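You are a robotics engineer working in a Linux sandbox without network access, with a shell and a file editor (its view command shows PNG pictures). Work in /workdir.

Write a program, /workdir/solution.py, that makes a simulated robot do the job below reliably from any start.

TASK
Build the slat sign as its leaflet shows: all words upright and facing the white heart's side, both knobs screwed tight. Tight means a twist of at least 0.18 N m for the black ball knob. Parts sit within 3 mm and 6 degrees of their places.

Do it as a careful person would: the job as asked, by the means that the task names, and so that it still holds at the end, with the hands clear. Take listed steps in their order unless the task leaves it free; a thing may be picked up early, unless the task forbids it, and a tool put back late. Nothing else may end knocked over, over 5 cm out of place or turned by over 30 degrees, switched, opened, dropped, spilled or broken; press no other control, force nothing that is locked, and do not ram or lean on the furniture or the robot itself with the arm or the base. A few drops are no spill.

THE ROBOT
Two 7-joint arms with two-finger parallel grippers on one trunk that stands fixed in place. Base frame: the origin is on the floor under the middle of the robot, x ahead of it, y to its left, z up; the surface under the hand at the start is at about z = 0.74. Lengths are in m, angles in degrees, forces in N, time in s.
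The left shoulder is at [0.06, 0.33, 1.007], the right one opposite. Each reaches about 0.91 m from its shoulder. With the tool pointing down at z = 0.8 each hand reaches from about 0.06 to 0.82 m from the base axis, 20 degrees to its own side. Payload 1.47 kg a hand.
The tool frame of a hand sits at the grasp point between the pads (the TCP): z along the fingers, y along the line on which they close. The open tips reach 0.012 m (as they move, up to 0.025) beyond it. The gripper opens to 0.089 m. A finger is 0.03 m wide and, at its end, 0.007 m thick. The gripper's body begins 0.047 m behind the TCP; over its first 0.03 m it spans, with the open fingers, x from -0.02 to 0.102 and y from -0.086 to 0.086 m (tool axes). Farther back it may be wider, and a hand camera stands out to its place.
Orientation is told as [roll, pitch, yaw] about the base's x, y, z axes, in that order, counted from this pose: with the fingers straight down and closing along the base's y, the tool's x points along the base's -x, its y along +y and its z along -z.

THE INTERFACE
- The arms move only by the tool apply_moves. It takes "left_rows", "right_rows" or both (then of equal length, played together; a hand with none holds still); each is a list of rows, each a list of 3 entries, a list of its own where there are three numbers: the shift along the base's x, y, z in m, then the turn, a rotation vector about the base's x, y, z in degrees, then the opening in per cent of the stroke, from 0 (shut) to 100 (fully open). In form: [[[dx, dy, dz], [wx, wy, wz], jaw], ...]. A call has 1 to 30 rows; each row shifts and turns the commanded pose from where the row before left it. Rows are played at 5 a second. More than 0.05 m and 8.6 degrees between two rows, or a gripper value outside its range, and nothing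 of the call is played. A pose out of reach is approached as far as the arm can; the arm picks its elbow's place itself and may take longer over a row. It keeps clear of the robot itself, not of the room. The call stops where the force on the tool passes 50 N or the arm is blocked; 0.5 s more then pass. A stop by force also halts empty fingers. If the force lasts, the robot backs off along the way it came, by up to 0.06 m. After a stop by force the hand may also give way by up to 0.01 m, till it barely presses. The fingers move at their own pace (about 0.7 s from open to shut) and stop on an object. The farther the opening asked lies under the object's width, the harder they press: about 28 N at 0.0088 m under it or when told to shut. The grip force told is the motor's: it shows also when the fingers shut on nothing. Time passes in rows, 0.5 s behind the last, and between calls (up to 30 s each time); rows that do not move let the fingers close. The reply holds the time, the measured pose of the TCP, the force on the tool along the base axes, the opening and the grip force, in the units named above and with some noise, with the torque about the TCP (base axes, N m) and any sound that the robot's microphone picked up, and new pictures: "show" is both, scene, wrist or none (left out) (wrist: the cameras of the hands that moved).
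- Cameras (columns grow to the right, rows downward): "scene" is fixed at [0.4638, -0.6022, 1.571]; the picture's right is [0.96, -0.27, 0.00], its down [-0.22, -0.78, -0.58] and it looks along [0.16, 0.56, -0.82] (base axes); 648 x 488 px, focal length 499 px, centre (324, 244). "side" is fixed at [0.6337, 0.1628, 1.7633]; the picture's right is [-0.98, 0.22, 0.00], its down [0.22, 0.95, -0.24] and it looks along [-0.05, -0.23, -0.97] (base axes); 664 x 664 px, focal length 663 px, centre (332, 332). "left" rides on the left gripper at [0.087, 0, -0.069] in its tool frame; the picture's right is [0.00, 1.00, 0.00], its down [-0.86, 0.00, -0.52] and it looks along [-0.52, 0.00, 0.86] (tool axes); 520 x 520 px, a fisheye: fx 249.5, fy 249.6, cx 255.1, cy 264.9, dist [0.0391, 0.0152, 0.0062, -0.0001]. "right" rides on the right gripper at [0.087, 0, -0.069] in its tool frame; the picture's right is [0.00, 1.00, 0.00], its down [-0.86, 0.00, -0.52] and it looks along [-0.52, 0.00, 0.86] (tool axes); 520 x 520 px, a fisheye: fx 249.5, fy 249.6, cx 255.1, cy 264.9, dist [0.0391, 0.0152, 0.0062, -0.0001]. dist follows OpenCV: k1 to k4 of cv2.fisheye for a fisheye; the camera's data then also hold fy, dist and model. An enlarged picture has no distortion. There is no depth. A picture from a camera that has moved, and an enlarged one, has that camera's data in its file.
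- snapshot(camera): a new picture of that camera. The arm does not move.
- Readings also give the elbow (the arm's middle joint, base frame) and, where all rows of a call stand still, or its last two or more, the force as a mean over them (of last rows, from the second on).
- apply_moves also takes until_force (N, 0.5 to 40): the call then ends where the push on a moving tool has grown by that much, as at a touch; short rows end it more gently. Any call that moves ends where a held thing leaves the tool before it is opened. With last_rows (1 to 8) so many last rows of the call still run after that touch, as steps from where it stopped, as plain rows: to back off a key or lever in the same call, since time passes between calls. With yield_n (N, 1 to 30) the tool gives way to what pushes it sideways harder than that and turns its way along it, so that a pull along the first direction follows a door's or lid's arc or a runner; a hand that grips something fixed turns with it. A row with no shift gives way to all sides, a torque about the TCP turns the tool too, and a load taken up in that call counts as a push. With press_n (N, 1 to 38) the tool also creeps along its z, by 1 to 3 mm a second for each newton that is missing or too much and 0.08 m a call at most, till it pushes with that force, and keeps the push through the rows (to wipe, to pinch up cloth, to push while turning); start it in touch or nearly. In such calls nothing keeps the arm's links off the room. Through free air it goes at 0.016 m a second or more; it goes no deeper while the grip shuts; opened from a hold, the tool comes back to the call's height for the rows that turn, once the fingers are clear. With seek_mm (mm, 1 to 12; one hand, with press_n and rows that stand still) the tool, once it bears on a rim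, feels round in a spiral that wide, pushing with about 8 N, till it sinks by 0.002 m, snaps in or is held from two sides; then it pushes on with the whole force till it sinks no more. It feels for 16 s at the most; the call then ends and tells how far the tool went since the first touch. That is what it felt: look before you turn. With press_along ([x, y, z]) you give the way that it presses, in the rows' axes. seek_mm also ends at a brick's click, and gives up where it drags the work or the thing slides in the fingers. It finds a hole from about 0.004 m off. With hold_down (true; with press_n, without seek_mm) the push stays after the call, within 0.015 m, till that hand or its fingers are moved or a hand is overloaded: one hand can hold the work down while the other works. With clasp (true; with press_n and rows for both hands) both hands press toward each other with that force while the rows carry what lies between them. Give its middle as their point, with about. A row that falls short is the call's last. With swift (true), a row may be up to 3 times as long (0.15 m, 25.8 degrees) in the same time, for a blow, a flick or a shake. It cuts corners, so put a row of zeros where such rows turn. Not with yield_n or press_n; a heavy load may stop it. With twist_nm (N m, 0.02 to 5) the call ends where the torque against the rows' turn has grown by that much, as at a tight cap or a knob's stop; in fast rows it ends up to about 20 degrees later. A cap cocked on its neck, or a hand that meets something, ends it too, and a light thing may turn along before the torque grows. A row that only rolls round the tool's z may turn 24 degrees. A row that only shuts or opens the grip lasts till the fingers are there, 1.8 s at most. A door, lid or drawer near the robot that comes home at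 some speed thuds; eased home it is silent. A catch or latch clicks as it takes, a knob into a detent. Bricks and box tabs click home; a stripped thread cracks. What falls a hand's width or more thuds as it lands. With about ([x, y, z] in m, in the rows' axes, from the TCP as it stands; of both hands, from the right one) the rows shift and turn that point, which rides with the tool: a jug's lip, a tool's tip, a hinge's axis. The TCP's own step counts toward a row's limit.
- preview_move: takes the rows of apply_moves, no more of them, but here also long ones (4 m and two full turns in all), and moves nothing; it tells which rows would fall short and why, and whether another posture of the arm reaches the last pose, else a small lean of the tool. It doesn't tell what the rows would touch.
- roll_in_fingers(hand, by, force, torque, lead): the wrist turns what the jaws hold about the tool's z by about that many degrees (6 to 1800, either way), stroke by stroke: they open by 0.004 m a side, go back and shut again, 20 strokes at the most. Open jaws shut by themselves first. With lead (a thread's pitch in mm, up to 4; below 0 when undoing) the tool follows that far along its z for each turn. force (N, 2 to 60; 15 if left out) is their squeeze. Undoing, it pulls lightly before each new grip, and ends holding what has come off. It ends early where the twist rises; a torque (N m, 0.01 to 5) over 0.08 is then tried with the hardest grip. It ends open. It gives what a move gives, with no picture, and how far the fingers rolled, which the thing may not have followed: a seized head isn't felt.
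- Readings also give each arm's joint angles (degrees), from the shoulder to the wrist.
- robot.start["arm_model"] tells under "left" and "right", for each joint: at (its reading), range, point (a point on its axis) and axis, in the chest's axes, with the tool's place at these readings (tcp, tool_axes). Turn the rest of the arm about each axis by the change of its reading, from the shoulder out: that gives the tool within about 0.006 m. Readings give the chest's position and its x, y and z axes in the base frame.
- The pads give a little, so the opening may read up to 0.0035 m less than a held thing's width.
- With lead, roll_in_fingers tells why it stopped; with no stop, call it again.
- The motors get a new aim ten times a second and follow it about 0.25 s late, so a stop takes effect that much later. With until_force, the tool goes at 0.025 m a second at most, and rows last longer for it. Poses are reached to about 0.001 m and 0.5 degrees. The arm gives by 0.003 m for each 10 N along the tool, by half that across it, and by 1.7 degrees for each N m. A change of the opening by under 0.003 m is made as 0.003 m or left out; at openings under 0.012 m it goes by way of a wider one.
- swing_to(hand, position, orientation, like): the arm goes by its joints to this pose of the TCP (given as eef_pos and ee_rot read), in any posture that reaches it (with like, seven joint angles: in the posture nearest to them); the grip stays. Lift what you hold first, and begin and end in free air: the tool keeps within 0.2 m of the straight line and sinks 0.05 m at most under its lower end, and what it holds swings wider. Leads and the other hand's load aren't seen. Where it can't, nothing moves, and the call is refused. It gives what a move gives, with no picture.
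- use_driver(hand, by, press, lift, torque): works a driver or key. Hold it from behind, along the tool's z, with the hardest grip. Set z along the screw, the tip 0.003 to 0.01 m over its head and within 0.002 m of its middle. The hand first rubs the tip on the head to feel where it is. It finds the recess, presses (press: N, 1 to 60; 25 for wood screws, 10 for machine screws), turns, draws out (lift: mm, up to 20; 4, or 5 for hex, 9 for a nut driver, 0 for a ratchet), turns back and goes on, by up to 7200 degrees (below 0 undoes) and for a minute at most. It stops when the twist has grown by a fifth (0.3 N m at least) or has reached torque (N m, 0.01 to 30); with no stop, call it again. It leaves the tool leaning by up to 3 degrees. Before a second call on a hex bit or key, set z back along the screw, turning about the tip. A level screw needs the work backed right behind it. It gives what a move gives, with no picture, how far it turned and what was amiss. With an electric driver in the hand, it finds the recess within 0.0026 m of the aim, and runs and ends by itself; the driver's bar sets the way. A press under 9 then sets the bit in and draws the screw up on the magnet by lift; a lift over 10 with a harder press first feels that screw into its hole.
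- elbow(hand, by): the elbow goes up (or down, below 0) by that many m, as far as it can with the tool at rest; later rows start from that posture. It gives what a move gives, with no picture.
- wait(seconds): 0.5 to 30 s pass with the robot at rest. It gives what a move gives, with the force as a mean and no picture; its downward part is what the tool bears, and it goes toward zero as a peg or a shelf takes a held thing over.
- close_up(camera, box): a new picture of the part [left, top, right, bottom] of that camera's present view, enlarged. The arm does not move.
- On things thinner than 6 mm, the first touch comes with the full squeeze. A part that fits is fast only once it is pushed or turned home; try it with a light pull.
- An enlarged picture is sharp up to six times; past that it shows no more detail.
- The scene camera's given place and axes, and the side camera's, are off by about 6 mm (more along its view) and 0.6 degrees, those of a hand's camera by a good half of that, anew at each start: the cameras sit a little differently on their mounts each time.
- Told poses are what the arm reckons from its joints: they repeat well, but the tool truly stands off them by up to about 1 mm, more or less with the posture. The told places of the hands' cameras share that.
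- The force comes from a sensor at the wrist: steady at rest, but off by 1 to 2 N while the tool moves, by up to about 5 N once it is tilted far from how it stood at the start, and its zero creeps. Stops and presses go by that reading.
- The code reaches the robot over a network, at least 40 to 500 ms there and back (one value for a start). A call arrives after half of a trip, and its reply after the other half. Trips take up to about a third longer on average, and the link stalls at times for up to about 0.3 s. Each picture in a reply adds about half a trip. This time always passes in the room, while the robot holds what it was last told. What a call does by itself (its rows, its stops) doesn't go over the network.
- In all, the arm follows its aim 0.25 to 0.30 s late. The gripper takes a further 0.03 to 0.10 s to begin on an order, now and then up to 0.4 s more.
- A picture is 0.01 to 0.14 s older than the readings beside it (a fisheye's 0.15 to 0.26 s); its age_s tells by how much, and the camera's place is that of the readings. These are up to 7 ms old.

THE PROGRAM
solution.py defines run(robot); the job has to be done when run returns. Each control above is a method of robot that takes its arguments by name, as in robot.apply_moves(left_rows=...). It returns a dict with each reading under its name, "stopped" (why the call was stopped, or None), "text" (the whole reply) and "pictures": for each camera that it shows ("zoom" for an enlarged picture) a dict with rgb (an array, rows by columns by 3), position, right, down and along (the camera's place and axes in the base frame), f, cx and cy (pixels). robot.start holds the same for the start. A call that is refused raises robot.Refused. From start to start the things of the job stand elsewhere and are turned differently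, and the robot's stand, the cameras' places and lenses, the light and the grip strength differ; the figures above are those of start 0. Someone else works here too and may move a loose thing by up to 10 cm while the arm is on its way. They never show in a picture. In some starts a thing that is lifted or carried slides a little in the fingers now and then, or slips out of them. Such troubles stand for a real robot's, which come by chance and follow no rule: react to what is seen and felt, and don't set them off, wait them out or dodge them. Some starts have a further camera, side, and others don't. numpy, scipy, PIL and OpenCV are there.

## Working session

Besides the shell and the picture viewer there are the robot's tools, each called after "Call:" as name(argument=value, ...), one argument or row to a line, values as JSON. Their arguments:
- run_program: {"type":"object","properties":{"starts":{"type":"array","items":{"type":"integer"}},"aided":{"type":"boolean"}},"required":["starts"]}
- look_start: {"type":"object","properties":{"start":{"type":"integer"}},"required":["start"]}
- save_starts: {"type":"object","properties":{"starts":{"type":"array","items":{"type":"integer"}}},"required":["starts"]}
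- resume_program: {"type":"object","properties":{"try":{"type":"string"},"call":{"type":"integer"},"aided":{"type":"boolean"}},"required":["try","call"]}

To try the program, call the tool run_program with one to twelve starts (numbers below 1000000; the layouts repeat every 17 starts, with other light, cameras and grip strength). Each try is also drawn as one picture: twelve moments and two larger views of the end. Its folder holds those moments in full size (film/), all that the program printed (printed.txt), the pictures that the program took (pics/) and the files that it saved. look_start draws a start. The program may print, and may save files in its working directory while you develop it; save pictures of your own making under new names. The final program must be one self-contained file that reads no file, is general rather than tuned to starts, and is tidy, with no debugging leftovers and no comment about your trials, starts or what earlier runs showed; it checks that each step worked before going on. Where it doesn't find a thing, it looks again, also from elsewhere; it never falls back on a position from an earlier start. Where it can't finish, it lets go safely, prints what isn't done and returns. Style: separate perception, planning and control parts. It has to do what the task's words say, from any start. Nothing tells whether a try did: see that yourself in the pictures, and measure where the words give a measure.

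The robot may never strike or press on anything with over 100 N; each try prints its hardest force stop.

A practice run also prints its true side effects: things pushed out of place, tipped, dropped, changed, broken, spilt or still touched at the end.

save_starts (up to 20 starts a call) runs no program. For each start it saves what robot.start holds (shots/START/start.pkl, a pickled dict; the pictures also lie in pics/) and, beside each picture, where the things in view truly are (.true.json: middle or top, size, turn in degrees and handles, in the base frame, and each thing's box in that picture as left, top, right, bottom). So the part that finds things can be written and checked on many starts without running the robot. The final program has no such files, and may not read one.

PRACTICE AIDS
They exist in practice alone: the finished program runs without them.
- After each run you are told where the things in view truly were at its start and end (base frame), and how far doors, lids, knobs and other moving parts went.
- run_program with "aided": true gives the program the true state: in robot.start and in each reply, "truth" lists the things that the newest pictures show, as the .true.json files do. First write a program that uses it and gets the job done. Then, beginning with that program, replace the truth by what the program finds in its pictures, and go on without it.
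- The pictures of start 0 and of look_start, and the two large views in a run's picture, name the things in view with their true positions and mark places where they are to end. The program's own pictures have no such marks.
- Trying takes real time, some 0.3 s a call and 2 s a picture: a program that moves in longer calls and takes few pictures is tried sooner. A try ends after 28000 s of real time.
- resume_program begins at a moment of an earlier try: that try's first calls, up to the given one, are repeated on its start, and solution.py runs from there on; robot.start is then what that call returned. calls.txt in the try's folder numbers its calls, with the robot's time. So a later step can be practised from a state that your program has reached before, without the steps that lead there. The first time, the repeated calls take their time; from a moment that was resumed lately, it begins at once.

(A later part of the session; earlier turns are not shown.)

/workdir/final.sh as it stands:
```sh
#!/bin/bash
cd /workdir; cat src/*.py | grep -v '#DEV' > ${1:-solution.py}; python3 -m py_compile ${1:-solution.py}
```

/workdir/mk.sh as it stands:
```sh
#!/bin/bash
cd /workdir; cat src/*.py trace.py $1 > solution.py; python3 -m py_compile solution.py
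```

```bash
cd /workdir && ./mk.sh
```

```text
(no output)
```

Call:
run_program(
  starts=[1074,1084,1019,1041,1106,1043,1102,1023,1118,1010,1011,1110],
)

```text
start 1074: the program ran to its end; ended at 1573 s after 551 calls; force stops 0; side effects: none; picture: runs/036_start1074/film.png
truly, at the start (base frame, m): sign foot middle [0.627, -0.061, 0.771], turned -99.0 degrees; grooved post middle [0.667, -0.261, 0.826], turned -175.0 degrees; grooved post middle [0.678, -0.214, 0.826], turned 178.0 degrees; brown slat middle [0.495, 0.359, 0.765], turned -83.0 degrees; green slat middle [0.317, 0.107, 0.747], turned 107.0 degrees; white slat middle [0.41, 0.275, 0.765], turned -90.0 degrees; black slat middle [0.629, 0.329, 0.765], turned 110.0 degrees; top rail middle [0.4, -0.16, 0.756], turned -88.0 degrees; black ball knob middle [0.508, -0.329, 0.755], turned 162.0 degrees; black ball knob middle [0.569, -0.302, 0.764], turned 96.0 degrees; blue project board middle [0.515, 0.03, 0.749], turned -90.0 degrees; slat sign leaflet middle [0.815, 0.03, 0.873], turned -90.0 degrees
truly, at the end (base frame, m): sign foot middle [0.602, -0.039, 0.771], turned -96.0 degrees; grooved post middle [0.592, -0.133, 0.848], turned 81.0 degrees; grooved post middle [0.611, 0.055, 0.848], turned -99.0 degrees; brown slat middle [0.602, -0.039, 0.787], turned -96.0 degrees; green slat middle [0.602, -0.039, 0.819], turned -95.0 degrees; white slat middle [0.601, -0.039, 0.851], turned -96.0 degrees; black slat middle [0.601, -0.039, 0.883], turned -96.0 degrees; top rail middle [0.601, -0.04, 0.907], turned -96.0 degrees; black ball knob middle [0.611, 0.055, 0.929], turned 138.0 degrees; black ball knob middle [0.592, -0.133, 0.929], turned 161.0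 degrees

start 1084: the program ran to its end; ended at 1592 s after 537 calls; force stops 0; side effects: none; picture: runs/036_start1084/film.png
truly, at the start (base frame, m): sign foot middle [0.628, -0.072, 0.771], turned -16.0 degrees; grooved post middle [0.598, 0.062, 0.826], turned -54.0 degrees; grooved post middle [0.543, -0.344, 0.826], turned 159.0 degrees; brown slat middle [0.55, 0.123, 0.765], turned 95.0 degrees; green slat middle [0.716, 0.139, 0.765], turned 106.0 degrees; white slat middle [0.488, 0.301, 0.765], turned -85.0 degrees; black slat middle [0.369, 0.269, 0.748], turned -70.0 degrees; top rail middle [0.45, -0.21, 0.756], turned -88.0 degrees; black ball knob middle [0.63, -0.207, 0.764], turned 73.0 degrees; black ball knob middle [0.628, -0.28, 0.764], turned 177.0 degrees; blue project board middle [0.565, -0.02, 0.749], turned -90.0 degrees; slat sign leaflet middle [0.865, -0.02, 0.873], turned -90.0 degrees
truly, at the end (base frame, m): sign foot middle [0.571, -0.052, 0.771], turned -17.0 degrees; grooved post middle [0.48, -0.024, 0.848], turned -20.0 degrees; grooved post middle [0.662, -0.08, 0.848], turned 160.0 degrees; brown slat middle [0.571, -0.052, 0.787], turned -17.0 degrees; green slat middle [0.571, -0.052, 0.819], turned -17.0 degrees; white slat middle [0.571, -0.052, 0.851], turned -17.0 degrees; black slat middle [0.571, -0.052, 0.883], turned -17.0 degrees; top rail middle [0.571, -0.051, 0.907], turned 163.0 degrees; black ball knob middle [0.48, -0.024, 0.929], turned 124.0 degrees; black ball knob middle [0.662, -0.08, 0.929], turned 49.0 degrees

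start 1019: the program ran to its end; ended at 1364 s after 507 calls; force stops 0; side effects: none; picture: runs/036_start1019/film.png
truly, at the start (base frame, m): sign foot middle [0.387, -0.107, 0.771], turned 88.0 degrees; grooved post middle [0.534, -0.323, 0.826], turned 2.0 degrees; grooved post middle [0.467, -0.277, 0.826], turned 179.0 degrees; brown slat middle [0.577, 0.06, 0.765], turned 88.0 degrees; green slat middle [0.263, 0.131, 0.765], turned 86.0 degrees; white slat middle [0.302, 0.118, 0.765], turned -89.0 degrees; black slat middle [0.422, 0.121, 0.765], turned -89.0 degrees; top rail middle [0.303, -0.317, 0.756], turned -87.0 degrees; black ball knob middle [0.445, -0.447, 0.764], turned -112.0 degrees; black ball knob middle [0.367, -0.326, 0.764], turned -124.0 degrees; blue project board middle [0.413, -0.125, 0.749], turned -89.0 degrees
truly, at the end (base frame, m): sign foot middle [0.386, -0.107, 0.771], turned 88.0 degrees; grooved post middle [0.383, -0.202, 0.848], turned 85.0 degrees; grooved post middle [0.389, -0.012, 0.848], turned -95.0 degrees; brown slat middle [0.386, -0.108, 0.787], turned 88.0 degrees; green slat middle [0.386, -0.107, 0.819], turned 88.0 degrees; white slat middle [0.386, -0.107, 0.851], turned 89.0 degrees; black slat middle [0.386, -0.107, 0.883], turned 89.0 degrees; top rail middle [0.386, -0.108, 0.907], turned -92.0 degrees; black ball knob middle [0.389, -0.012, 0.929], turned 44.0 degrees; black ball knob middle [0.383, -0.202, 0.929], turned 34.0 degrees; tea towel middle [0.558, 0.443, 0.757], its own corners [[0.684, 0.445, 0.742], [0.588, 0.453, 0.741], [0.435, 0.375, 0.741], [0.507, 0.485, 0.755]], 19% lying open

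start 1041: the program ran to its end; ended at 1286 s after 475 calls; force stops 0; side effects: none; picture: runs/036_start1041/film.png
truly, at the start (base frame, m): sign foot middle [0.505, -0.093, 0.771], turned 9.0 degrees; grooved post middle [0.638, -0.331, 0.826], turned -116.0 degrees; grooved post middle [0.525, -0.548, 0.753], turned 177.0 degrees; brown slat middle [0.471, 0.142, 0.765], turned -91.0 degrees; green slat middle [0.655, -0.028, 0.765], turned 87.0 degrees; white slat middle [0.392, 0.207, 0.765], turned -116.0 degrees; black slat middle [0.533, 0.094, 0.765], turned -99.0 degrees; top rail middle [0.395, -0.292, 0.756], turned -89.0 degrees; black ball knob middle [0.535, -0.407, 0.764], turned -97.0 degrees; black ball knob middle [0.331, -0.067, 0.76], turned -152.0 degrees; blue project board middle [0.513, -0.104, 0.749], turned -91.0 degrees
truly, at the end (base frame, m): sign foot middle [0.505, -0.09, 0.771], turned 10.0 degrees; grooved post middle [0.411, -0.106, 0.848], turned 7.0 degrees; grooved post middle [0.599, -0.074, 0.848], turned -174.0 degrees; brown slat middle [0.505, -0.09, 0.787], turned 10.0 degrees; green slat middle [0.505, -0.09, 0.819], turned 10.0 degrees; white slat middle [0.504, -0.09, 0.851], turned 10.0 degrees; black slat middle [0.505, -0.09, 0.883], turned 10.0 degrees; top rail middle [0.504, -0.09, 0.907], turned 10.0 degrees; black ball knob middle [0.599, -0.074, 0.929], turned -24.0 degrees; black ball knob middle [0.411, -0.106, 0.929], turned 12.0 degrees

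start 1106: the program ran to its end; ended at 1456 s after 532 calls; force stops 0; side effects: none; picture: runs/036_start1106/film.png
truly, at the start (base frame, m): sign foot middle [0.435, -0.07, 0.771], turned -90.0 degrees; grooved post middle [0.519, -0.341, 0.826], turned -89.0 degrees; grooved post middle [0.469, -0.368, 0.826], turned -118.0 degrees; brown slat middle [0.264, 0.215, 0.765], turned -107.0 degrees; green slat middle [0.584, 0.094, 0.765], turned -100.0 degrees; white slat middle [0.331, 0.114, 0.765], turned 92.0 degrees; black slat middle [0.43, 0.175, 0.765], turned -90.0 degrees; top rail middle [0.3, -0.26, 0.756], turned -88.0 degrees; black ball knob middle [0.404, -0.232, 0.764], turned -151.0 degrees; black ball knob middle [0.467, -0.313, 0.764], turned 170.0 degrees; blue project board middle [0.415, -0.07, 0.749], turned -90.0 degrees; slat sign leaflet middle [0.75, -0.099, 0.873], turned -80.0 degrees
truly, at the end (base frame, m): sign foot middle [0.435, -0.071, 0.771], turned -90.0 degrees; grooved post middle [0.435, 0.024, 0.848], turned -93.0 degrees; grooved post middle [0.434, -0.165, 0.848], turned 86.0 degrees; brown slat middle [0.435, -0.071, 0.787], turned -90.0 degrees; green slat middle [0.435, -0.071, 0.819], turned -90.0 degrees; white slat middle [0.435, -0.071, 0.851], turned -90.0 degrees; black slat middle [0.435, -0.07, 0.883], turned -90.0 degrees; top rail middle [0.436, -0.071, 0.907], turned -90.0 degrees; black ball knob middle [0.435, 0.024, 0.929], turned -21.0 degrees; black ball knob middle [0.434, -0.165, 0.929], turned -33.0 degrees; tea towel middle [0.558, 0.493, 0.757], its own corners [[0.684, 0.495, 0.742], [0.588, 0.503, 0.741], [0.435, 0.425, 0.741], [0.507, 0.535, 0.755]], 19%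 lying open

start 1043: the program ran to its end; ended at 1343 s after 543 calls; force stops 0; side effects: none; picture: runs/036_start1043/film.png
truly, at the start (base frame, m): sign foot middle [0.483, -0.01, 0.771], turned -89.0 degrees; grooved post middle [0.584, -0.376, 0.817], turned 114.0 degrees; grooved post middle [0.695, -0.266, 0.798], turned -88.0 degrees; brown slat middle [0.601, 0.111, 0.765], turned -73.0 degrees; green slat middle [0.562, 0.266, 0.765], turned -168.0 degrees; white slat middle [0.343, 0.267, 0.765], turned -24.0 degrees; black slat middle [0.417, 0.154, 0.765], turned -174.0 degrees; top rail middle [0.349, -0.201, 0.756], turned -87.0 degrees; black ball knob middle [0.411, 0.074, 0.764], turned 172.0 degrees; black ball knob middle [0.575, -0.221, 0.764], turned -80.0 degrees; blue project board middle [0.463, -0.01, 0.749], turned -89.0 degrees; tea towel middle [0.608, 0.543, 0.757], its own corners [[0.734, 0.545, 0.742], [0.638, 0.553, 0.741], [0.485, 0.475, 0.741], [0.557, 0.585, 0.755]], 19% lying open; slat sign leaflet middle [0.788, -0.1, 0.873], turned -87.0 degrees
truly, at the end (base frame, m): sign foot middle [0.486, -0.012, 0.771], turned -91.0 degrees; grooved post middle [0.484, -0.107, 0.848], turned 86.0 degrees; grooved post middle [0.487, 0.083, 0.848], turned -94.0 degrees; brown slat middle [0.486, -0.012, 0.787], turned -91.0 degrees; green slat middle [0.486, -0.012, 0.819], turned -91.0 degrees; white slat middle [0.486, -0.012, 0.851], turned -90.0 degrees; black slat middle [0.486, -0.012, 0.883], turned -90.0 degrees; top rail middle [0.485, -0.011, 0.907], turned -91.0 degrees; black ball knob middle [0.484, -0.107, 0.929], turned 29.0 degrees; black ball knob middle [0.487, 0.083, 0.929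], turned -105.0 degrees; tea towel middle [0.608, 0.543, 0.757], its own corners [[0.734, 0.545, 0.742], [0.638, 0.553, 0.741], [0.485, 0.475, 0.741], [0.557, 0.585, 0.755]], 19% lying open

start 1102: the program ran to its end; ended at 1374 s after 513 calls; force stops 0; side effects: none; picture: runs/036_start1102/film.png
truly, at the start (base frame, m): sign foot middle [0.371, 0.094, 0.771], turned -8.0 degrees; grooved post middle [0.36, -0.142, 0.826], turned 35.0 degrees; grooved post middle [0.447, -0.276, 0.826], turned -103.0 degrees; brown slat middle [0.341, 0.354, 0.765], turned -75.0 degrees; green slat middle [0.439, 0.209, 0.765], turned -170.0 degrees; white slat middle [0.263, 0.258, 0.765], turned -110.0 degrees; black slat middle [0.563, 0.18, 0.765], turned 95.0 degrees; top rail middle [0.291, -0.137, 0.756], turned -88.0 degrees; black ball knob middle [0.565, -0.136, 0.764], turned -166.0 degrees; black ball knob middle [0.516, -0.191, 0.764], turned 40.0 degrees; blue project board middle [0.407, 0.052, 0.749], turned -90.0 degrees; slat sign leaflet middle [0.733, 0.171, 0.873], turned -81.0 degrees
truly, at the end (base frame, m): sign foot middle [0.372, 0.095, 0.771], turned -9.0 degrees; grooved post middle [0.278, 0.109, 0.848], turned -11.0 degrees; grooved post middle [0.466, 0.081, 0.848], turned 168.0 degrees; brown slat middle [0.371, 0.095, 0.787], turned -8.0 degrees; green slat middle [0.372, 0.095, 0.819], turned -8.0 degrees; white slat middle [0.371, 0.095, 0.851], turned -8.0 degrees; black slat middle [0.371, 0.095, 0.883], turned -8.0 degrees; top rail middle [0.371, 0.095, 0.907], turned -8.0 degrees; black ball knob middle [0.278, 0.109, 0.929], turned 163.0 degrees; black ball knob middle [0.466, 0.081, 0.929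], turned -6.0 degrees; tea towel middle [0.558, 0.643, 0.757], its own corners [[0.684, 0.645, 0.742], [0.589, 0.653, 0.741], [0.435, 0.575, 0.741], [0.507, 0.684, 0.755]], 19% lying open

start 1023: the program ran to its end; ended at 1549 s after 522 calls; force stops 0; side effects: none; picture: runs/036_start1023/film.png
truly, at the start (base frame, m): sign foot middle [0.627, -0.061, 0.771], turned -99.0 degrees; grooved post middle [0.667, -0.261, 0.826], turned -175.0 degrees; grooved post middle [0.678, -0.214, 0.826], turned 178.0 degrees; brown slat middle [0.495, 0.359, 0.765], turned -83.0 degrees; green slat middle [0.317, 0.107, 0.747], turned 107.0 degrees; white slat middle [0.41, 0.275, 0.765], turned -90.0 degrees; black slat middle [0.629, 0.329, 0.765], turned 110.0 degrees; top rail middle [0.4, -0.16, 0.756], turned -88.0 degrees; black ball knob middle [0.508, -0.329, 0.755], turned 162.0 degrees; black ball knob middle [0.569, -0.302, 0.764], turned 96.0 degrees; blue project board middle [0.515, 0.03, 0.749], turned -90.0 degrees
truly, at the end (base frame, m): sign foot middle [0.607, -0.041, 0.771], turned -100.0 degrees; grooved post middle [0.623, 0.052, 0.848], turned -103.0 degrees; grooved post middle [0.592, -0.135, 0.848], turned 78.0 degrees; brown slat middle [0.608, -0.041, 0.787], turned -99.0 degrees; green slat middle [0.607, -0.041, 0.819], turned -99.0 degrees; white slat middle [0.607, -0.041, 0.851], turned -99.0 degrees; black slat middle [0.607, -0.041, 0.883], turned -99.0 degrees; top rail middle [0.607, -0.042, 0.907], turned -99.0 degrees; black ball knob middle [0.623, 0.052, 0.929], turned -47.0 degrees; black ball knob middle [0.592, -0.135, 0.929], turned 157.0 degrees

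start 1118: the program ran to its end; ended at 1529 s after 591 calls; force stops 0; side effects: none; picture: runs/036_start1118/film.png
truly, at the start (base frame, m): sign foot middle [0.628, -0.072, 0.771], turned -16.0 degrees; grooved post middle [0.598, 0.062, 0.826], turned -54.0 degrees; grooved post middle [0.543, -0.344, 0.826], turned 159.0 degrees; brown slat middle [0.55, 0.123, 0.765], turned 95.0 degrees; green slat middle [0.716, 0.139, 0.765], turned 106.0 degrees; white slat middle [0.488, 0.301, 0.765], turned -85.0 degrees; black slat middle [0.369, 0.269, 0.748], turned -70.0 degrees; top rail middle [0.45, -0.21, 0.756], turned -88.0 degrees; black ball knob middle [0.63, -0.207, 0.764], turned 73.0 degrees; black ball knob middle [0.628, -0.28, 0.764], turned 177.0 degrees; blue project board middle [0.565, -0.02, 0.749], turned -90.0 degrees
truly, at the end (base frame, m): sign foot middle [0.569, -0.052, 0.771], turned -16.0 degrees; grooved post middle [0.66, -0.078, 0.848], turned 161.0 degrees; grooved post middle [0.477, -0.025, 0.848], turned -19.0 degrees; brown slat middle [0.569, -0.052, 0.787], turned -16.0 degrees; green slat middle [0.569, -0.051, 0.819], turned -16.0 degrees; white slat middle [0.569, -0.051, 0.851], turned -16.0 degrees; black slat middle [0.569, -0.051, 0.883], turned -16.0 degrees; top rail middle [0.568, -0.051, 0.907], turned -16.0 degrees; black ball knob middle [0.66, -0.078, 0.929], turned 125.0 degrees; black ball knob middle [0.477, -0.025, 0.929], turned -131.0 degrees

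start 1010: the program ran to its end; ended at 1668 s after 686 calls; force stops 0; side effects: none; picture: runs/036_start1010/film.png
truly, at the start (base frame, m): sign foot middle [0.537, 0.036, 0.771], turned -90.0 degrees; grooved post middle [0.405, -0.397, 0.756], turned -104.0 degrees; grooved post middle [0.613, -0.3, 0.826], turned -14.0 degrees; brown slat middle [0.527, 0.315, 0.765], turned -142.0 degrees; green slat middle [0.677, 0.331, 0.765], turned 100.0 degrees; white slat middle [0.358, 0.343, 0.765], turned 81.0 degrees; black slat middle [0.647, 0.119, 0.765], turned 83.0 degrees; top rail middle [0.403, -0.155, 0.756], turned -88.0 degrees; black ball knob middle [0.37, 0.134, 0.764], turned -34.0 degrees; black ball knob middle [0.522, -0.321, 0.755], turned -130.0 degrees; blue project board middle [0.517, 0.035, 0.749], turned -90.0 degrees
truly, at the end (base frame, m): sign foot middle [0.537, 0.039, 0.771], turned -90.0 degrees; grooved post middle [0.537, -0.056, 0.848], turned 88.0 degrees; grooved post middle [0.536, 0.134, 0.848], turned -93.0 degrees; brown slat middle [0.537, 0.039, 0.787], turned -89.0 degrees; green slat middle [0.537, 0.039, 0.819], turned -89.0 degrees; white slat middle [0.537, 0.039, 0.851], turned -89.0 degrees; black slat middle [0.537, 0.039, 0.883], turned -89.0 degrees; top rail middle [0.536, 0.038, 0.907], turned -89.0 degrees; black ball knob middle [0.536, 0.134, 0.929], turned -56.0 degrees; black ball knob middle [0.537, -0.056, 0.929], turned -151.0 degrees

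start 1011: the program ran to its end; ended at 1374 s after 505 calls; force stops 0; side effects: none; picture: runs/036_start1011/film.png
truly, at the start (base frame, m): sign foot middle [0.383, -0.108, 0.771], turned 95.0 degrees; grooved post middle [0.559, -0.295, 0.826], turned -43.0 degrees; grooved post middle [0.463, -0.315, 0.826], turned -19.0 degrees; brown slat middle [0.294, 0.194, 0.765], turned -137.0 degrees; green slat middle [0.553, 0.017, 0.765], turned 68.0 degrees; white slat middle [0.258, 0.028, 0.765], turned -73.0 degrees; black slat middle [0.43, 0.175, 0.765], turned -90.0 degrees; top rail middle [0.3, -0.26, 0.756], turned -88.0 degrees; black ball knob middle [0.526, -0.44, 0.754], turned -139.0 degrees; black ball knob middle [0.465, -0.436, 0.755], turned 10.0 degrees; blue project board middle [0.415, -0.07, 0.749], turned -90.0 degrees; slat sign leaflet middle [0.732, -0.142, 0.873], turned -92.0 degrees
truly, at the end (base frame, m): sign foot middle [0.385, -0.109, 0.771], turned 94.0 degrees; grooved post middle [0.378, -0.015, 0.848], turned -89.0 degrees; grooved post middle [0.392, -0.204, 0.848], turned 91.0 degrees; brown slat middle [0.385, -0.11, 0.787], turned 95.0 degrees; green slat middle [0.385, -0.109, 0.819], turned 95.0 degrees; white slat middle [0.385, -0.109, 0.851], turned 95.0 degrees; black slat middle [0.385, -0.109, 0.883], turned 95.0 degrees; top rail middle [0.386, -0.108, 0.907], turned -86.0 degrees; black ball knob middle [0.392, -0.204, 0.929], turned -108.0 degrees; black ball knob middle [0.378, -0.015, 0.929], turned -9.0 degrees; tea towel middle [0.558, 0.493, 0.757], its own corners [[0.684, 0.495, 0.742], [0.588, 0.503, 0.741], [0.435, 0.425, 0.741], [0.507, 0.535, 0.755]], 19% lying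 open

start 1110: the program ran to its end; ended at 1322 s after 500 calls; force stops 0; side effects: none; picture: runs/036_start1110/film.png
truly, at the start (base frame, m): sign foot middle [0.502, -0.068, 0.771], turned 110.0 degrees; grooved post middle [0.554, -0.343, 0.826], turned -167.0 degrees; grooved post middle [0.437, -0.339, 0.826], turned -23.0 degrees; brown slat middle [0.539, 0.171, 0.765], turned 83.0 degrees; green slat middle [0.261, 0.231, 0.765], turned 68.0 degrees; white slat middle [0.372, 0.258, 0.765], turned 87.0 degrees; black slat middle [0.429, 0.166, 0.765], turned -91.0 degrees; top rail middle [0.293, -0.267, 0.756], turned -89.0 degrees; black ball knob middle [0.219, -0.306, 0.754], turned 90.0 degrees; black ball knob middle [0.56, -0.256, 0.764], turned 125.0 degrees; blue project board middle [0.411, -0.079, 0.749], turned -91.0 degrees; slat sign leaflet middle [0.719, -0.057, 0.873], turned -86.0 degrees
truly, at the end (base frame, m): sign foot middle [0.5, -0.068, 0.771], turned 111.0 degrees; grooved post middle [0.466, 0.02, 0.848], turned -72.0 degrees; grooved post middle [0.533, -0.157, 0.848], turned 108.0 degrees; brown slat middle [0.5, -0.069, 0.787], turned 111.0 degrees; green slat middle [0.5, -0.068, 0.819], turned 111.0 degrees; white slat middle [0.5, -0.069, 0.851], turned 111.0 degrees; black slat middle [0.5, -0.069, 0.883], turned 111.0 degrees; top rail middle [0.5, -0.068, 0.907], turned -69.0 degrees; black ball knob middle [0.466, 0.02, 0.929], turned 87.0 degrees; black ball knob middle [0.533, -0.157, 0.929], turned -146.0 degrees; tea towel middle [0.558, 0.493, 0.757], its own corners [[0.684, 0.495, 0.742], [0.588, 0.503, 0.741], [0.435, 0.425, 0.741], [0.507, 0.535, 0.755]], 19% lying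 open
```

```bash
cd /workdir; python3 s.py '036*' | cut -c1-260; cat t33.py; python3 t33.py '036*' 2>&1 | cut -c1-200
```

```text
##### 036_start1010
foot@43 firstpost@84    via first post right [0. 0. 1.] [ 0.52 -0.2 ]
   #60 t115 apply r  [ 406.1 -386.5  976 STOP stopped in row 10 (right hand): the held thing left the tool; the commanded pose is now the measured one heard: thud
Setback: the right hand didn't get there: stopped in row 10 (right hand): the held thing left the tool; the commanded pose is now the measured one.
firstpost@166    via first post right [0. 0. 1.] [ 0.52 -0.2 ]
15.3 secondpos@310 15.2 brownslat@376 14.9 greenslat@449 15.1 whiteslat@526    #296 t567 apply l  [ 357.2  342.1 102 STOP stopped in row 12 (left hand): the held thing left the tool; the commanded pose is now the measured one heard: thud
Setback: the left hand didn't get there: stopped in row 12 (left hand): the held thing left the tool; the commanded pose is now the measured one.
whiteslat@619 word matches [0.07 0.   0.06 0.  ]
   via white slat left [1. 0. 0.] [ 0.55 -0.2 ]
   via white slat right [0. 0. 1.] [ 0.63 -0.17]
15.4 blackslat@810 15.1 rail@887 20.9 firstknob@957 0.6 6.0 secondkno@1261 -0.9 0.9 -3.8 -4.1 -4.1 0.9 -3.9 -4.0 -4.7 0.2 -4.6 -4.4 -0.8 -0.8 -0.6 -1.0 -1.0 4.0 The sign is built and both knobs are tight.
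##### 036_start1011
foot@47 firstpost@89 14.2 secondpos@155  refit #99 second post [ 558.7 -295.1 824.8] y-43.0 T0.0 ch 0.8mm 0.5deg o0.96 d0.82 f0.60 
15.4 brownslat@218 14.8 greenslat@294 15.4 whiteslat@379 15.5 blackslat@470 14.8 rail@556 20.9 firstknob@633 -1.1 3.5 secondkno@941    via second knob right [-1.  0.  0.] [ 0.53 -0.01]
   via second knob left [-0.3  0.   1. ] [ 0.53 -0.01]
-1.4 3.8 The sign is built and both knobs are tight.
##### 036_start1019
foot@46 firstpost@88 14.5 secondpos@155 15.1 brownslat@219 word matches [0.25 0.08 0.61 0.06]
14.9 greenslat@296 15.3 whiteslat@385 15.4 blackslat@472 14.8 rail@555 Setback: the fingers met something on their way to the rail.
rail@645 21.2 firstknob@728 0.3 5.1 secondkno@1045  refit #460 first post [388.9 -12. 847.4] y-91.6 T0.2 ch 0.8mm 0.3deg o0.61 d0.72 f0.97 
-0.2 4.8 The sign is built and both knobs are tight.
##### 036_start1023
foot@54 firstpost@146 14.8 secondpos@220 15.7 brownslat@295 15.0 greenslat@378    via green slat right [1. 0. 0.] [0.43 0.06]
   via green slat left [0. 0. 1.] [0.43 0.06]
14.9 whiteslat@592 15.3 blackslat@682 14.8 rail@767 21.1 firstknob@850 0.1 4.8 secondkno@1206 -0.0 4.7 The sign is built and both knobs are tight.
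##### 036_start1041
foot@49 firstpost@93    via first post right [0. 0. 1.] [ 0.57 -0.22]
14.9 secondpos@203 14.8 brownslat@271 15.2 greenslat@347 15.1 whiteslat@425 15.0 blackslat@510 15.4 rail@589 21.3 firstknob@657 -0.2 4.6 secondkno@970 0.2 5.1 The sign is built and both knobs are tight.
##### 036_start1043
foot@40 firstpost@80 15.4 secondpos@147    via second post right [0. 0. 1.] [ 0.46 -0.25]
14.2 brownslat@258 15.2 greenslat@326 15.1 whiteslat@409 15.3 blackslat@482 15.1 rail@550  refit #319 rail [ 348.9 -211.9 754.8] y90.7 T0.0 ch 10.7mm 1.9deg o0.24 d0.27 f0.00 
Setback: the rail isn't where it was.
rail@617 21.1 firstknob@685 -0.7 4.4 secondkno@984    via second knob right [0. 0. 1.] [ 0.32 -0.01]
-1.0 4.3 The sign is built and both knobs are tight.
##### 036_start1074
foot@54    #55 t121 apply r  [606.7 -41.1 902.4] STOP stopped in row 6 (right hand): the held thing left the tool; the commanded pose is now the measured one heard: thud
Setback: the right hand didn't get there: stopped in row 6 (right hand): the held thing left the tool; the commanded pose is now the measured one.
foot@181 firstpost@223 15.3 secondpos@300 14.7 brownslat@375 15.2 greenslat@455    via green slat right [1. 0. 0.] [0.43 0.06]
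   via green slat left [0. 0. 1.] [0.43 0.06]
 held #259 green slat [430.5 59.2 800.5] y150.4 T0.2 ch 3.8mm 0.5deg o0.61 d0.58 f1.00 
14.7 whiteslat@666 15.1 blackslat@756 14.5 rail@844 21.2 firstknob@924 -0.3 2.3 secondkno@1240 -0.9 3.8 The sign is built and both knobs are tight.
##### 036_start1084
foot@51 firstpost@141 15.2 secondpos@215 14.5 brownslat@289 15.3 greenslat@372 15.1 whiteslat@458 15.4 blackslat@544 word matches [0.03 0.   0.02 0.  ]
   via black slat left [1. 0. 0.] [0.59 0.07]
swing refused
   via black slat left [0. 0. 1.] [0.48 0.1 ]
15.0 rail@735 21.2 firstknob@811 -0.4 4.8 secondkno@1207 -0.9 3.8 The sign is built and both knobs are tight.
##### 036_start1102
foot@45 firstpost@90 14.1 secondpos@166  held #112 second post [ 454.9 1.6 1061.1] y171.8 T0.5 ch 1.0mm 0.7deg o0.93 d0.72 f0.60 
 held #115 second post [466.5 80.4 895.2] y173.1 T0.3 ch 0.6mm 1.4deg o0.81 d0.62 f0.58 
14.3 brownslat@242 14.7 greenslat@319 15.1 whiteslat@404 14.6 blackslat@494 15.0 rail@566 21.1 firstknob@642 -1.2 3.4 secondkno@963  refit #414 second knob [ 515.8 -191.1 762.8] y0.0 T0.0 ch 1.0mm 0.0deg o0.14 d0.06 f0.00 
Setback: the second knob isn't where it was.
secondkno@1047 -0.1 4.8 The sign is built and both knobs are tight.
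##### 036_start1106
foot@50 firstpost@92 15.0 secondpos@165 14.9 brownslat@238  held #154 brown slat [434.3 -70. 941.2] y-90.7 T0.1 ch 0.1mm 0.1deg o0.52 d0.47 f1.00 
15.0 greenslat@326 14.6 whiteslat@411 15.3 blackslat@497 14.9 rail@582 20.7 firstknob@668    via first knob right [0. 0. 1.] [ 0.27 -0.01]
 refit #373 first knob [278.9 -16. 762.5] y-0.0 T0.0 ch 7.5mm 0.0deg o0.24 d0.17 f0.00 
Setback: the first knob isn't where it was.
firstknob@812 -1.2 3.5 secondkno@1135 -0.8 3.9 The sign is built and both knobs are tight.
##### 036_start1110
foot@41 firstpost@83 16.0 secondpos@146 14.6 brownslat@209 14.8 greenslat@287 15.2 whiteslat@373 15.6 blackslat@452 15.2 rail@523 21.4 firstknob@592 -1.3 3.9 secondkno@903    via second knob left [-1.  0.  0.] [ 0.33 -0.02]
   via second knob left [-0.3  0.   1. ] [ 0.33 -0.02]
-1.3 3.7 The sign is built and both knobs are tight.
##### 036_start1118
foot@44 firstpost@126 14.7 secondpos@193 swing refused
swing refused
Setback: the right hand didn't get there: out of reach.
secondpos@311 15.4 brownslat@415  held #244 brown slat [567.9 -51. 941.3] y-15.8 T0.1 ch 0.0mm 0.0deg o0.60 d0.50 f1.00 
15.6 greenslat@490 14.9 whiteslat@570 15.2 blackslat@648 word matches [0.01 0.   0.03 0.  ]
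   via black slat left [1. 0. 0.] [0.59 0.07]
swing refused
   via black slat left [0. 0. 1.] [0.48 0.07]
15.2 rail@826 21.5 firstknob@894 -0.1 4.6 secondkno@1212 -1.0 4.0 The sign is built and both knobs are tight.
import re,sys,glob
for a in sys.argv[1:]:
  for d in sorted(glob.glob(f'/workdir/runs/{a}'),key=lambda s:int(s.split('start')[-1])):
    out='';g=''
    for l in open(d+'/out.txt'):
        if l.startswith('      grip'): g=l.split()[-1]
        m=re.search(r"roll_ \w \{'by': (\d+), 'force': \d+, 'torque': ([\d.]+).*rolled: ([\d.]+) strokes: (\d+)",l)
        if m:
            if m[1]=='40': out+=f'\n  g{g}: '
            if m[1]=='720' and 'STOP' not in l or m[1]=='40' and 'STOP' not in l: out+='. '; continue
            out+=f"{m[2][2:]}{'*' if 'STOP' in l else '-'}{float(m[3]):.0f} "
    print(d.split('/')[-1],'\n'.join(out.split('\n')[:4]))
036_start1010 
  g27.8: . . . 15*670 25*18 25*1 25*2 25*10 25*1 
  g27.9: . . . 15*669 25*10 25*1 25*17 25*1 25*1 
036_start1011 
  g27.7: . . . 15*648 25*6 25*1 25*1 25*1 25*16 
  g27.9: . . . 15*671 25*1 25*0 25*1 25*1 25*0 
036_start1019 
  g28.1: . . . 15*674 25*11 25*16 25*1 25*11 25*7 
  g27.8: . . . 15*650 25*1 25*1 25*1 25*17 25*1 
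036_start1023 
  g28.2: . . . 15*672 25*10 25*18 25*17 25*1 25-30 25*10 
  g28.0: . . . 15*659 25*17 25*1 25*18 25*1 25*16 
036_start1041 
  g26.9: . . . 15*670 25*1 25*1 25*1 25*10 25*6 
  g26.8: . . . 15*674 25*1 25*1 25*0 25*1 25*1 
036_start1043 
  g27.8: . . . 15*659 25*1 25*6 25*1 25*1 25*10 
  g27.4: . . . 15*658 25*17 25*1 25*1 25*0 25*1 
036_start1074 
  g27.8: . . . 15*670 25*1 25*9 25*1 25*1 25*6 
  g27.6: . . . 15*658 25*0 25*1 25*0 25*0 25*0 
036_start1084 
  g24.6: . . . 15*674 25*11 25-30 25-30 25-30 22*17 22-30 22*19 22*17 22-30 22*19 
  g24.8: . . . 15*677 25*17 25-30 25*17 25*17 25-30 25-30 22*13 22*18 
036_start1102 
  g27.6: . . . 15*675 25*1 25*1 25*6 25*6 25*2 
  g27.9: . . . 15*673 25*1 25*1 25*1 25*1 25*1 
036_start1106 
  g27.9: . . . 15*673 25*1 25*1 25*6 25*1 25*1 
  g28.3: . . . 15*673 25*10 25*1 25*1 25*1 25*18 
036_start1110 
  g28.0: . . . 15*683 25*1 25*1 25*6 25*2 25*1 
  g28.1: . . . 15*670 25*1 25*1 25*1 25*1 25*1 
036_start1118 
  g27.6: . . . 15*672 25*1 25*18 25*1 25*17 25*17 
  g28.4: . . . 15*674 25*17 25*1 25*1 25*1 25*0 
```

```bash
cd /workdir && grep -n -B7 -A8 "swing refused" runs/036_start1118/out.txt | cut -c1-150 | head -60; grep -c "swing refused" runs/0[23][136]_*/out.txt | grep -v ':0'
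```

```text
132-  refit #123 second post [597.1  62.7 824.6] y-54.2 T0.0 ch 1.1mm 0.2deg o0.96 d0.80 f0.92 
133-   #124 t223 apply r  [596.8  62.5 920.3] [-0.1, -15.1, 126.0] F[0.6, 0.2, -0.1] M0.01 w37.4  
134-   #125 t226 apply r {'until_force': 6} [597.   62.2 869.3] [-0.1, -15.1, 126.0] F[0.4, 0.4, -0.1] M0.02 w37.4  
135-   #126 t227 apply r  [597.3  62.4 870.1] [-0.2, -15.1, 126.0] F[0.7, 0.5, 0.0] M0.02 w25.9  
136-      grip 28.4
137-   #127 t228 apply r  [597.3  62.4 890.3] [-0.1, -15.1, 126.0] F[0.4, 0.4, -0.8] M0.01 w25.9  
138-   #128 t231 apply r  [ 557.2   33.1 1107.9] [0.0, -15.0, 125.9] F[0.4, 0.5, 0.2] M0.01 w25.9  
139:swing refused
140-   #129 t236 apply r  [ 635.3 -148.4 1108.4] [-0.2, -15.3, -12.5] F[0.2, 0.6, 0.5] M-0.04 w25.9  
141-   #130 t238 apply r  [ 635.9 -150.4 1107.2] [0.0, -15.0, -12.5] F[0.5, 1.0, 0.2] M-0.05 w25.9  
142-   shows [98.0, 126.0]
143-      evidence [0.39 0.34 0.42] 0.6
144-  held #132 second post [ 635.8 -150.1 1057.9] y167.5 T0.1 ch 3.6mm 0.2deg o0.86 d0.60 f0.62 
145-      in hand [ 0.3 -0.3 -3.6][ 0.   0.2 -0. ]
146:swing refused
147-   #133 t240 apply r  [ 635.8 -148.  1106.4] [0.0, -15.0, -12.5] F[0.1, 0.8, 0.2] M-0.04 w25.9  
148-Setback: the right hand didn't get there: out of reach.
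149-   #134 t241 apply r  [ 635.8 -148.3 1106.5] [0.0, -15.0, -12.5] F[0.2, 0.9, 0.2] M-0.04 w25.9  
150-   #135 t246 swing r  [ 424.2   70.7 1111. ] [-0.2, -14.8, -179.9] F[0.7, 0.5, -0.9] M0.01 w25.9  
151-   #136 t250 apply r  [424.8  70.4 914.8] [-0.2, -14.8, -179.9] F[0.6, 0.5, -0.7] M0.02 w25.9  
152-   #137 t256 apply r {'until_force': 7} [424.7  70.7 885.2] [-0.2, -14.8, -179.9] F[0.7, 0.3, -0.8] M0.02 w25.9  
153-   #138 t260 apply r {'until_force': 7} [424.8  70.8 874.6] [-0.1, -15.0, -179.9] F[0.8, 0.2, -0.1] M0.0 w25.9 STOP stopped in row 16 (right hand)
154-   #139 t261 apply r  [424.8  70.8 874.5] [0.0, -15.0, -179.9] F[0.8, 0.1, -0.5] M0.0 w38.1  
--
412-  refit #346 black slat [369.8 268.7 747.6] y110.5 T77.8 ch 1.1mm 0.0deg o0.94 d0.94 f0.95 
413-   #347 t681 apply l  [362.6 243.8 823.7] [15.8, -38.6, -78.5] F[0.0, 0.2, -0.3] M0.0 w44.4  
414-   #348 t684 apply l {'until_force': 6} [372.  248.1 774.4] [15.8, -38.6, -78.4] F[0.2, 0.1, -0.6] M-0.01 w44.4  
415-   #349 t685 apply l  [371.8 247.9 774.5] [15.7, -38.6, -78.5] F[0.0, 0.2, -0.7] M-0.01 w31.8  
416-      grip 28.5
417-   #350 t686 apply l  [371.8 248.1 794. ] [15.7, -38.6, -78.5] F[-0.1, 0.1, -0.8] M0.0 w31.8  
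418-   #351 t690 apply l  [ 371.5  248.  1026.3] [15.7, -38.6, -78.5] F[0.1, 0.2, -0.8] M-0.01 w31.8  
419:swing refused
420-   #352 t694 apply l  [ 571.9   82.7 1048.5] [0.0, 54.8, 150.0] F[0.1, 0.3, -0.8] M-0.02 w31.8  
421-   #353 t698 apply l  [571.9  82.4 852.8] [0.3, 54.7, 150.2] F[0.1, 0.0, -0.6] M0.0 w31.8  
422-      evidence [0.49 0.81 0.93] 0.93
423-  held #354 black slat [594.   69.  872.8] y-0.5 T89.7 ch 2.1mm 0.4deg o0.92 d0.93 f0.96 
424-      in hand [-2.  -0.2  0.5][ 0.1  0.2 -0.3]
425-   #355 t702 apply l {'until_force': 6} [571.3  83.1 820.6] [-0.2, 55.4, 149.9] F[0.0, 0.1, -0.7] M-0.01 w31.8  
426-      home [-0.7  0.6 -0. ]
427-   #356 t703 apply l  [570.6  84.2 820.6] [-0.1, 55.4, 149.9] F[0.2, 0.1, -0.7] M-0.02 w31.8  
runs/021_start115/out.txt:1
runs/023_start132/out.txt:2
runs/031_start1084/out.txt:1
runs/036_start1084/out.txt:1
runs/036_start1118/out.txt:3
```

```bash
cd /workdir && cp -r src src_v6 && ./final.sh && cp solution.py final_v6.py && wc -l solution.py && grep -c "DEV" solution.py; grep -n "print(\|open(" solution.py; md5sum solution.py
```

```text
2120 solution.py
0
2089:                print(f"Setback: {setback}.")
2108:                print(f"Setback: {setback}.")
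2116:        print("The sign isn't finished. Not in place: " + ", ".join(part.name for part in missing) + ".")
2118:        print("The sign is built, but the fingers slip before both knobs are tight.")
2120:        print("The sign is built and both knobs are tight.")
6569bfc79bde99a2784c2e02b3f0128f  solution.py
```

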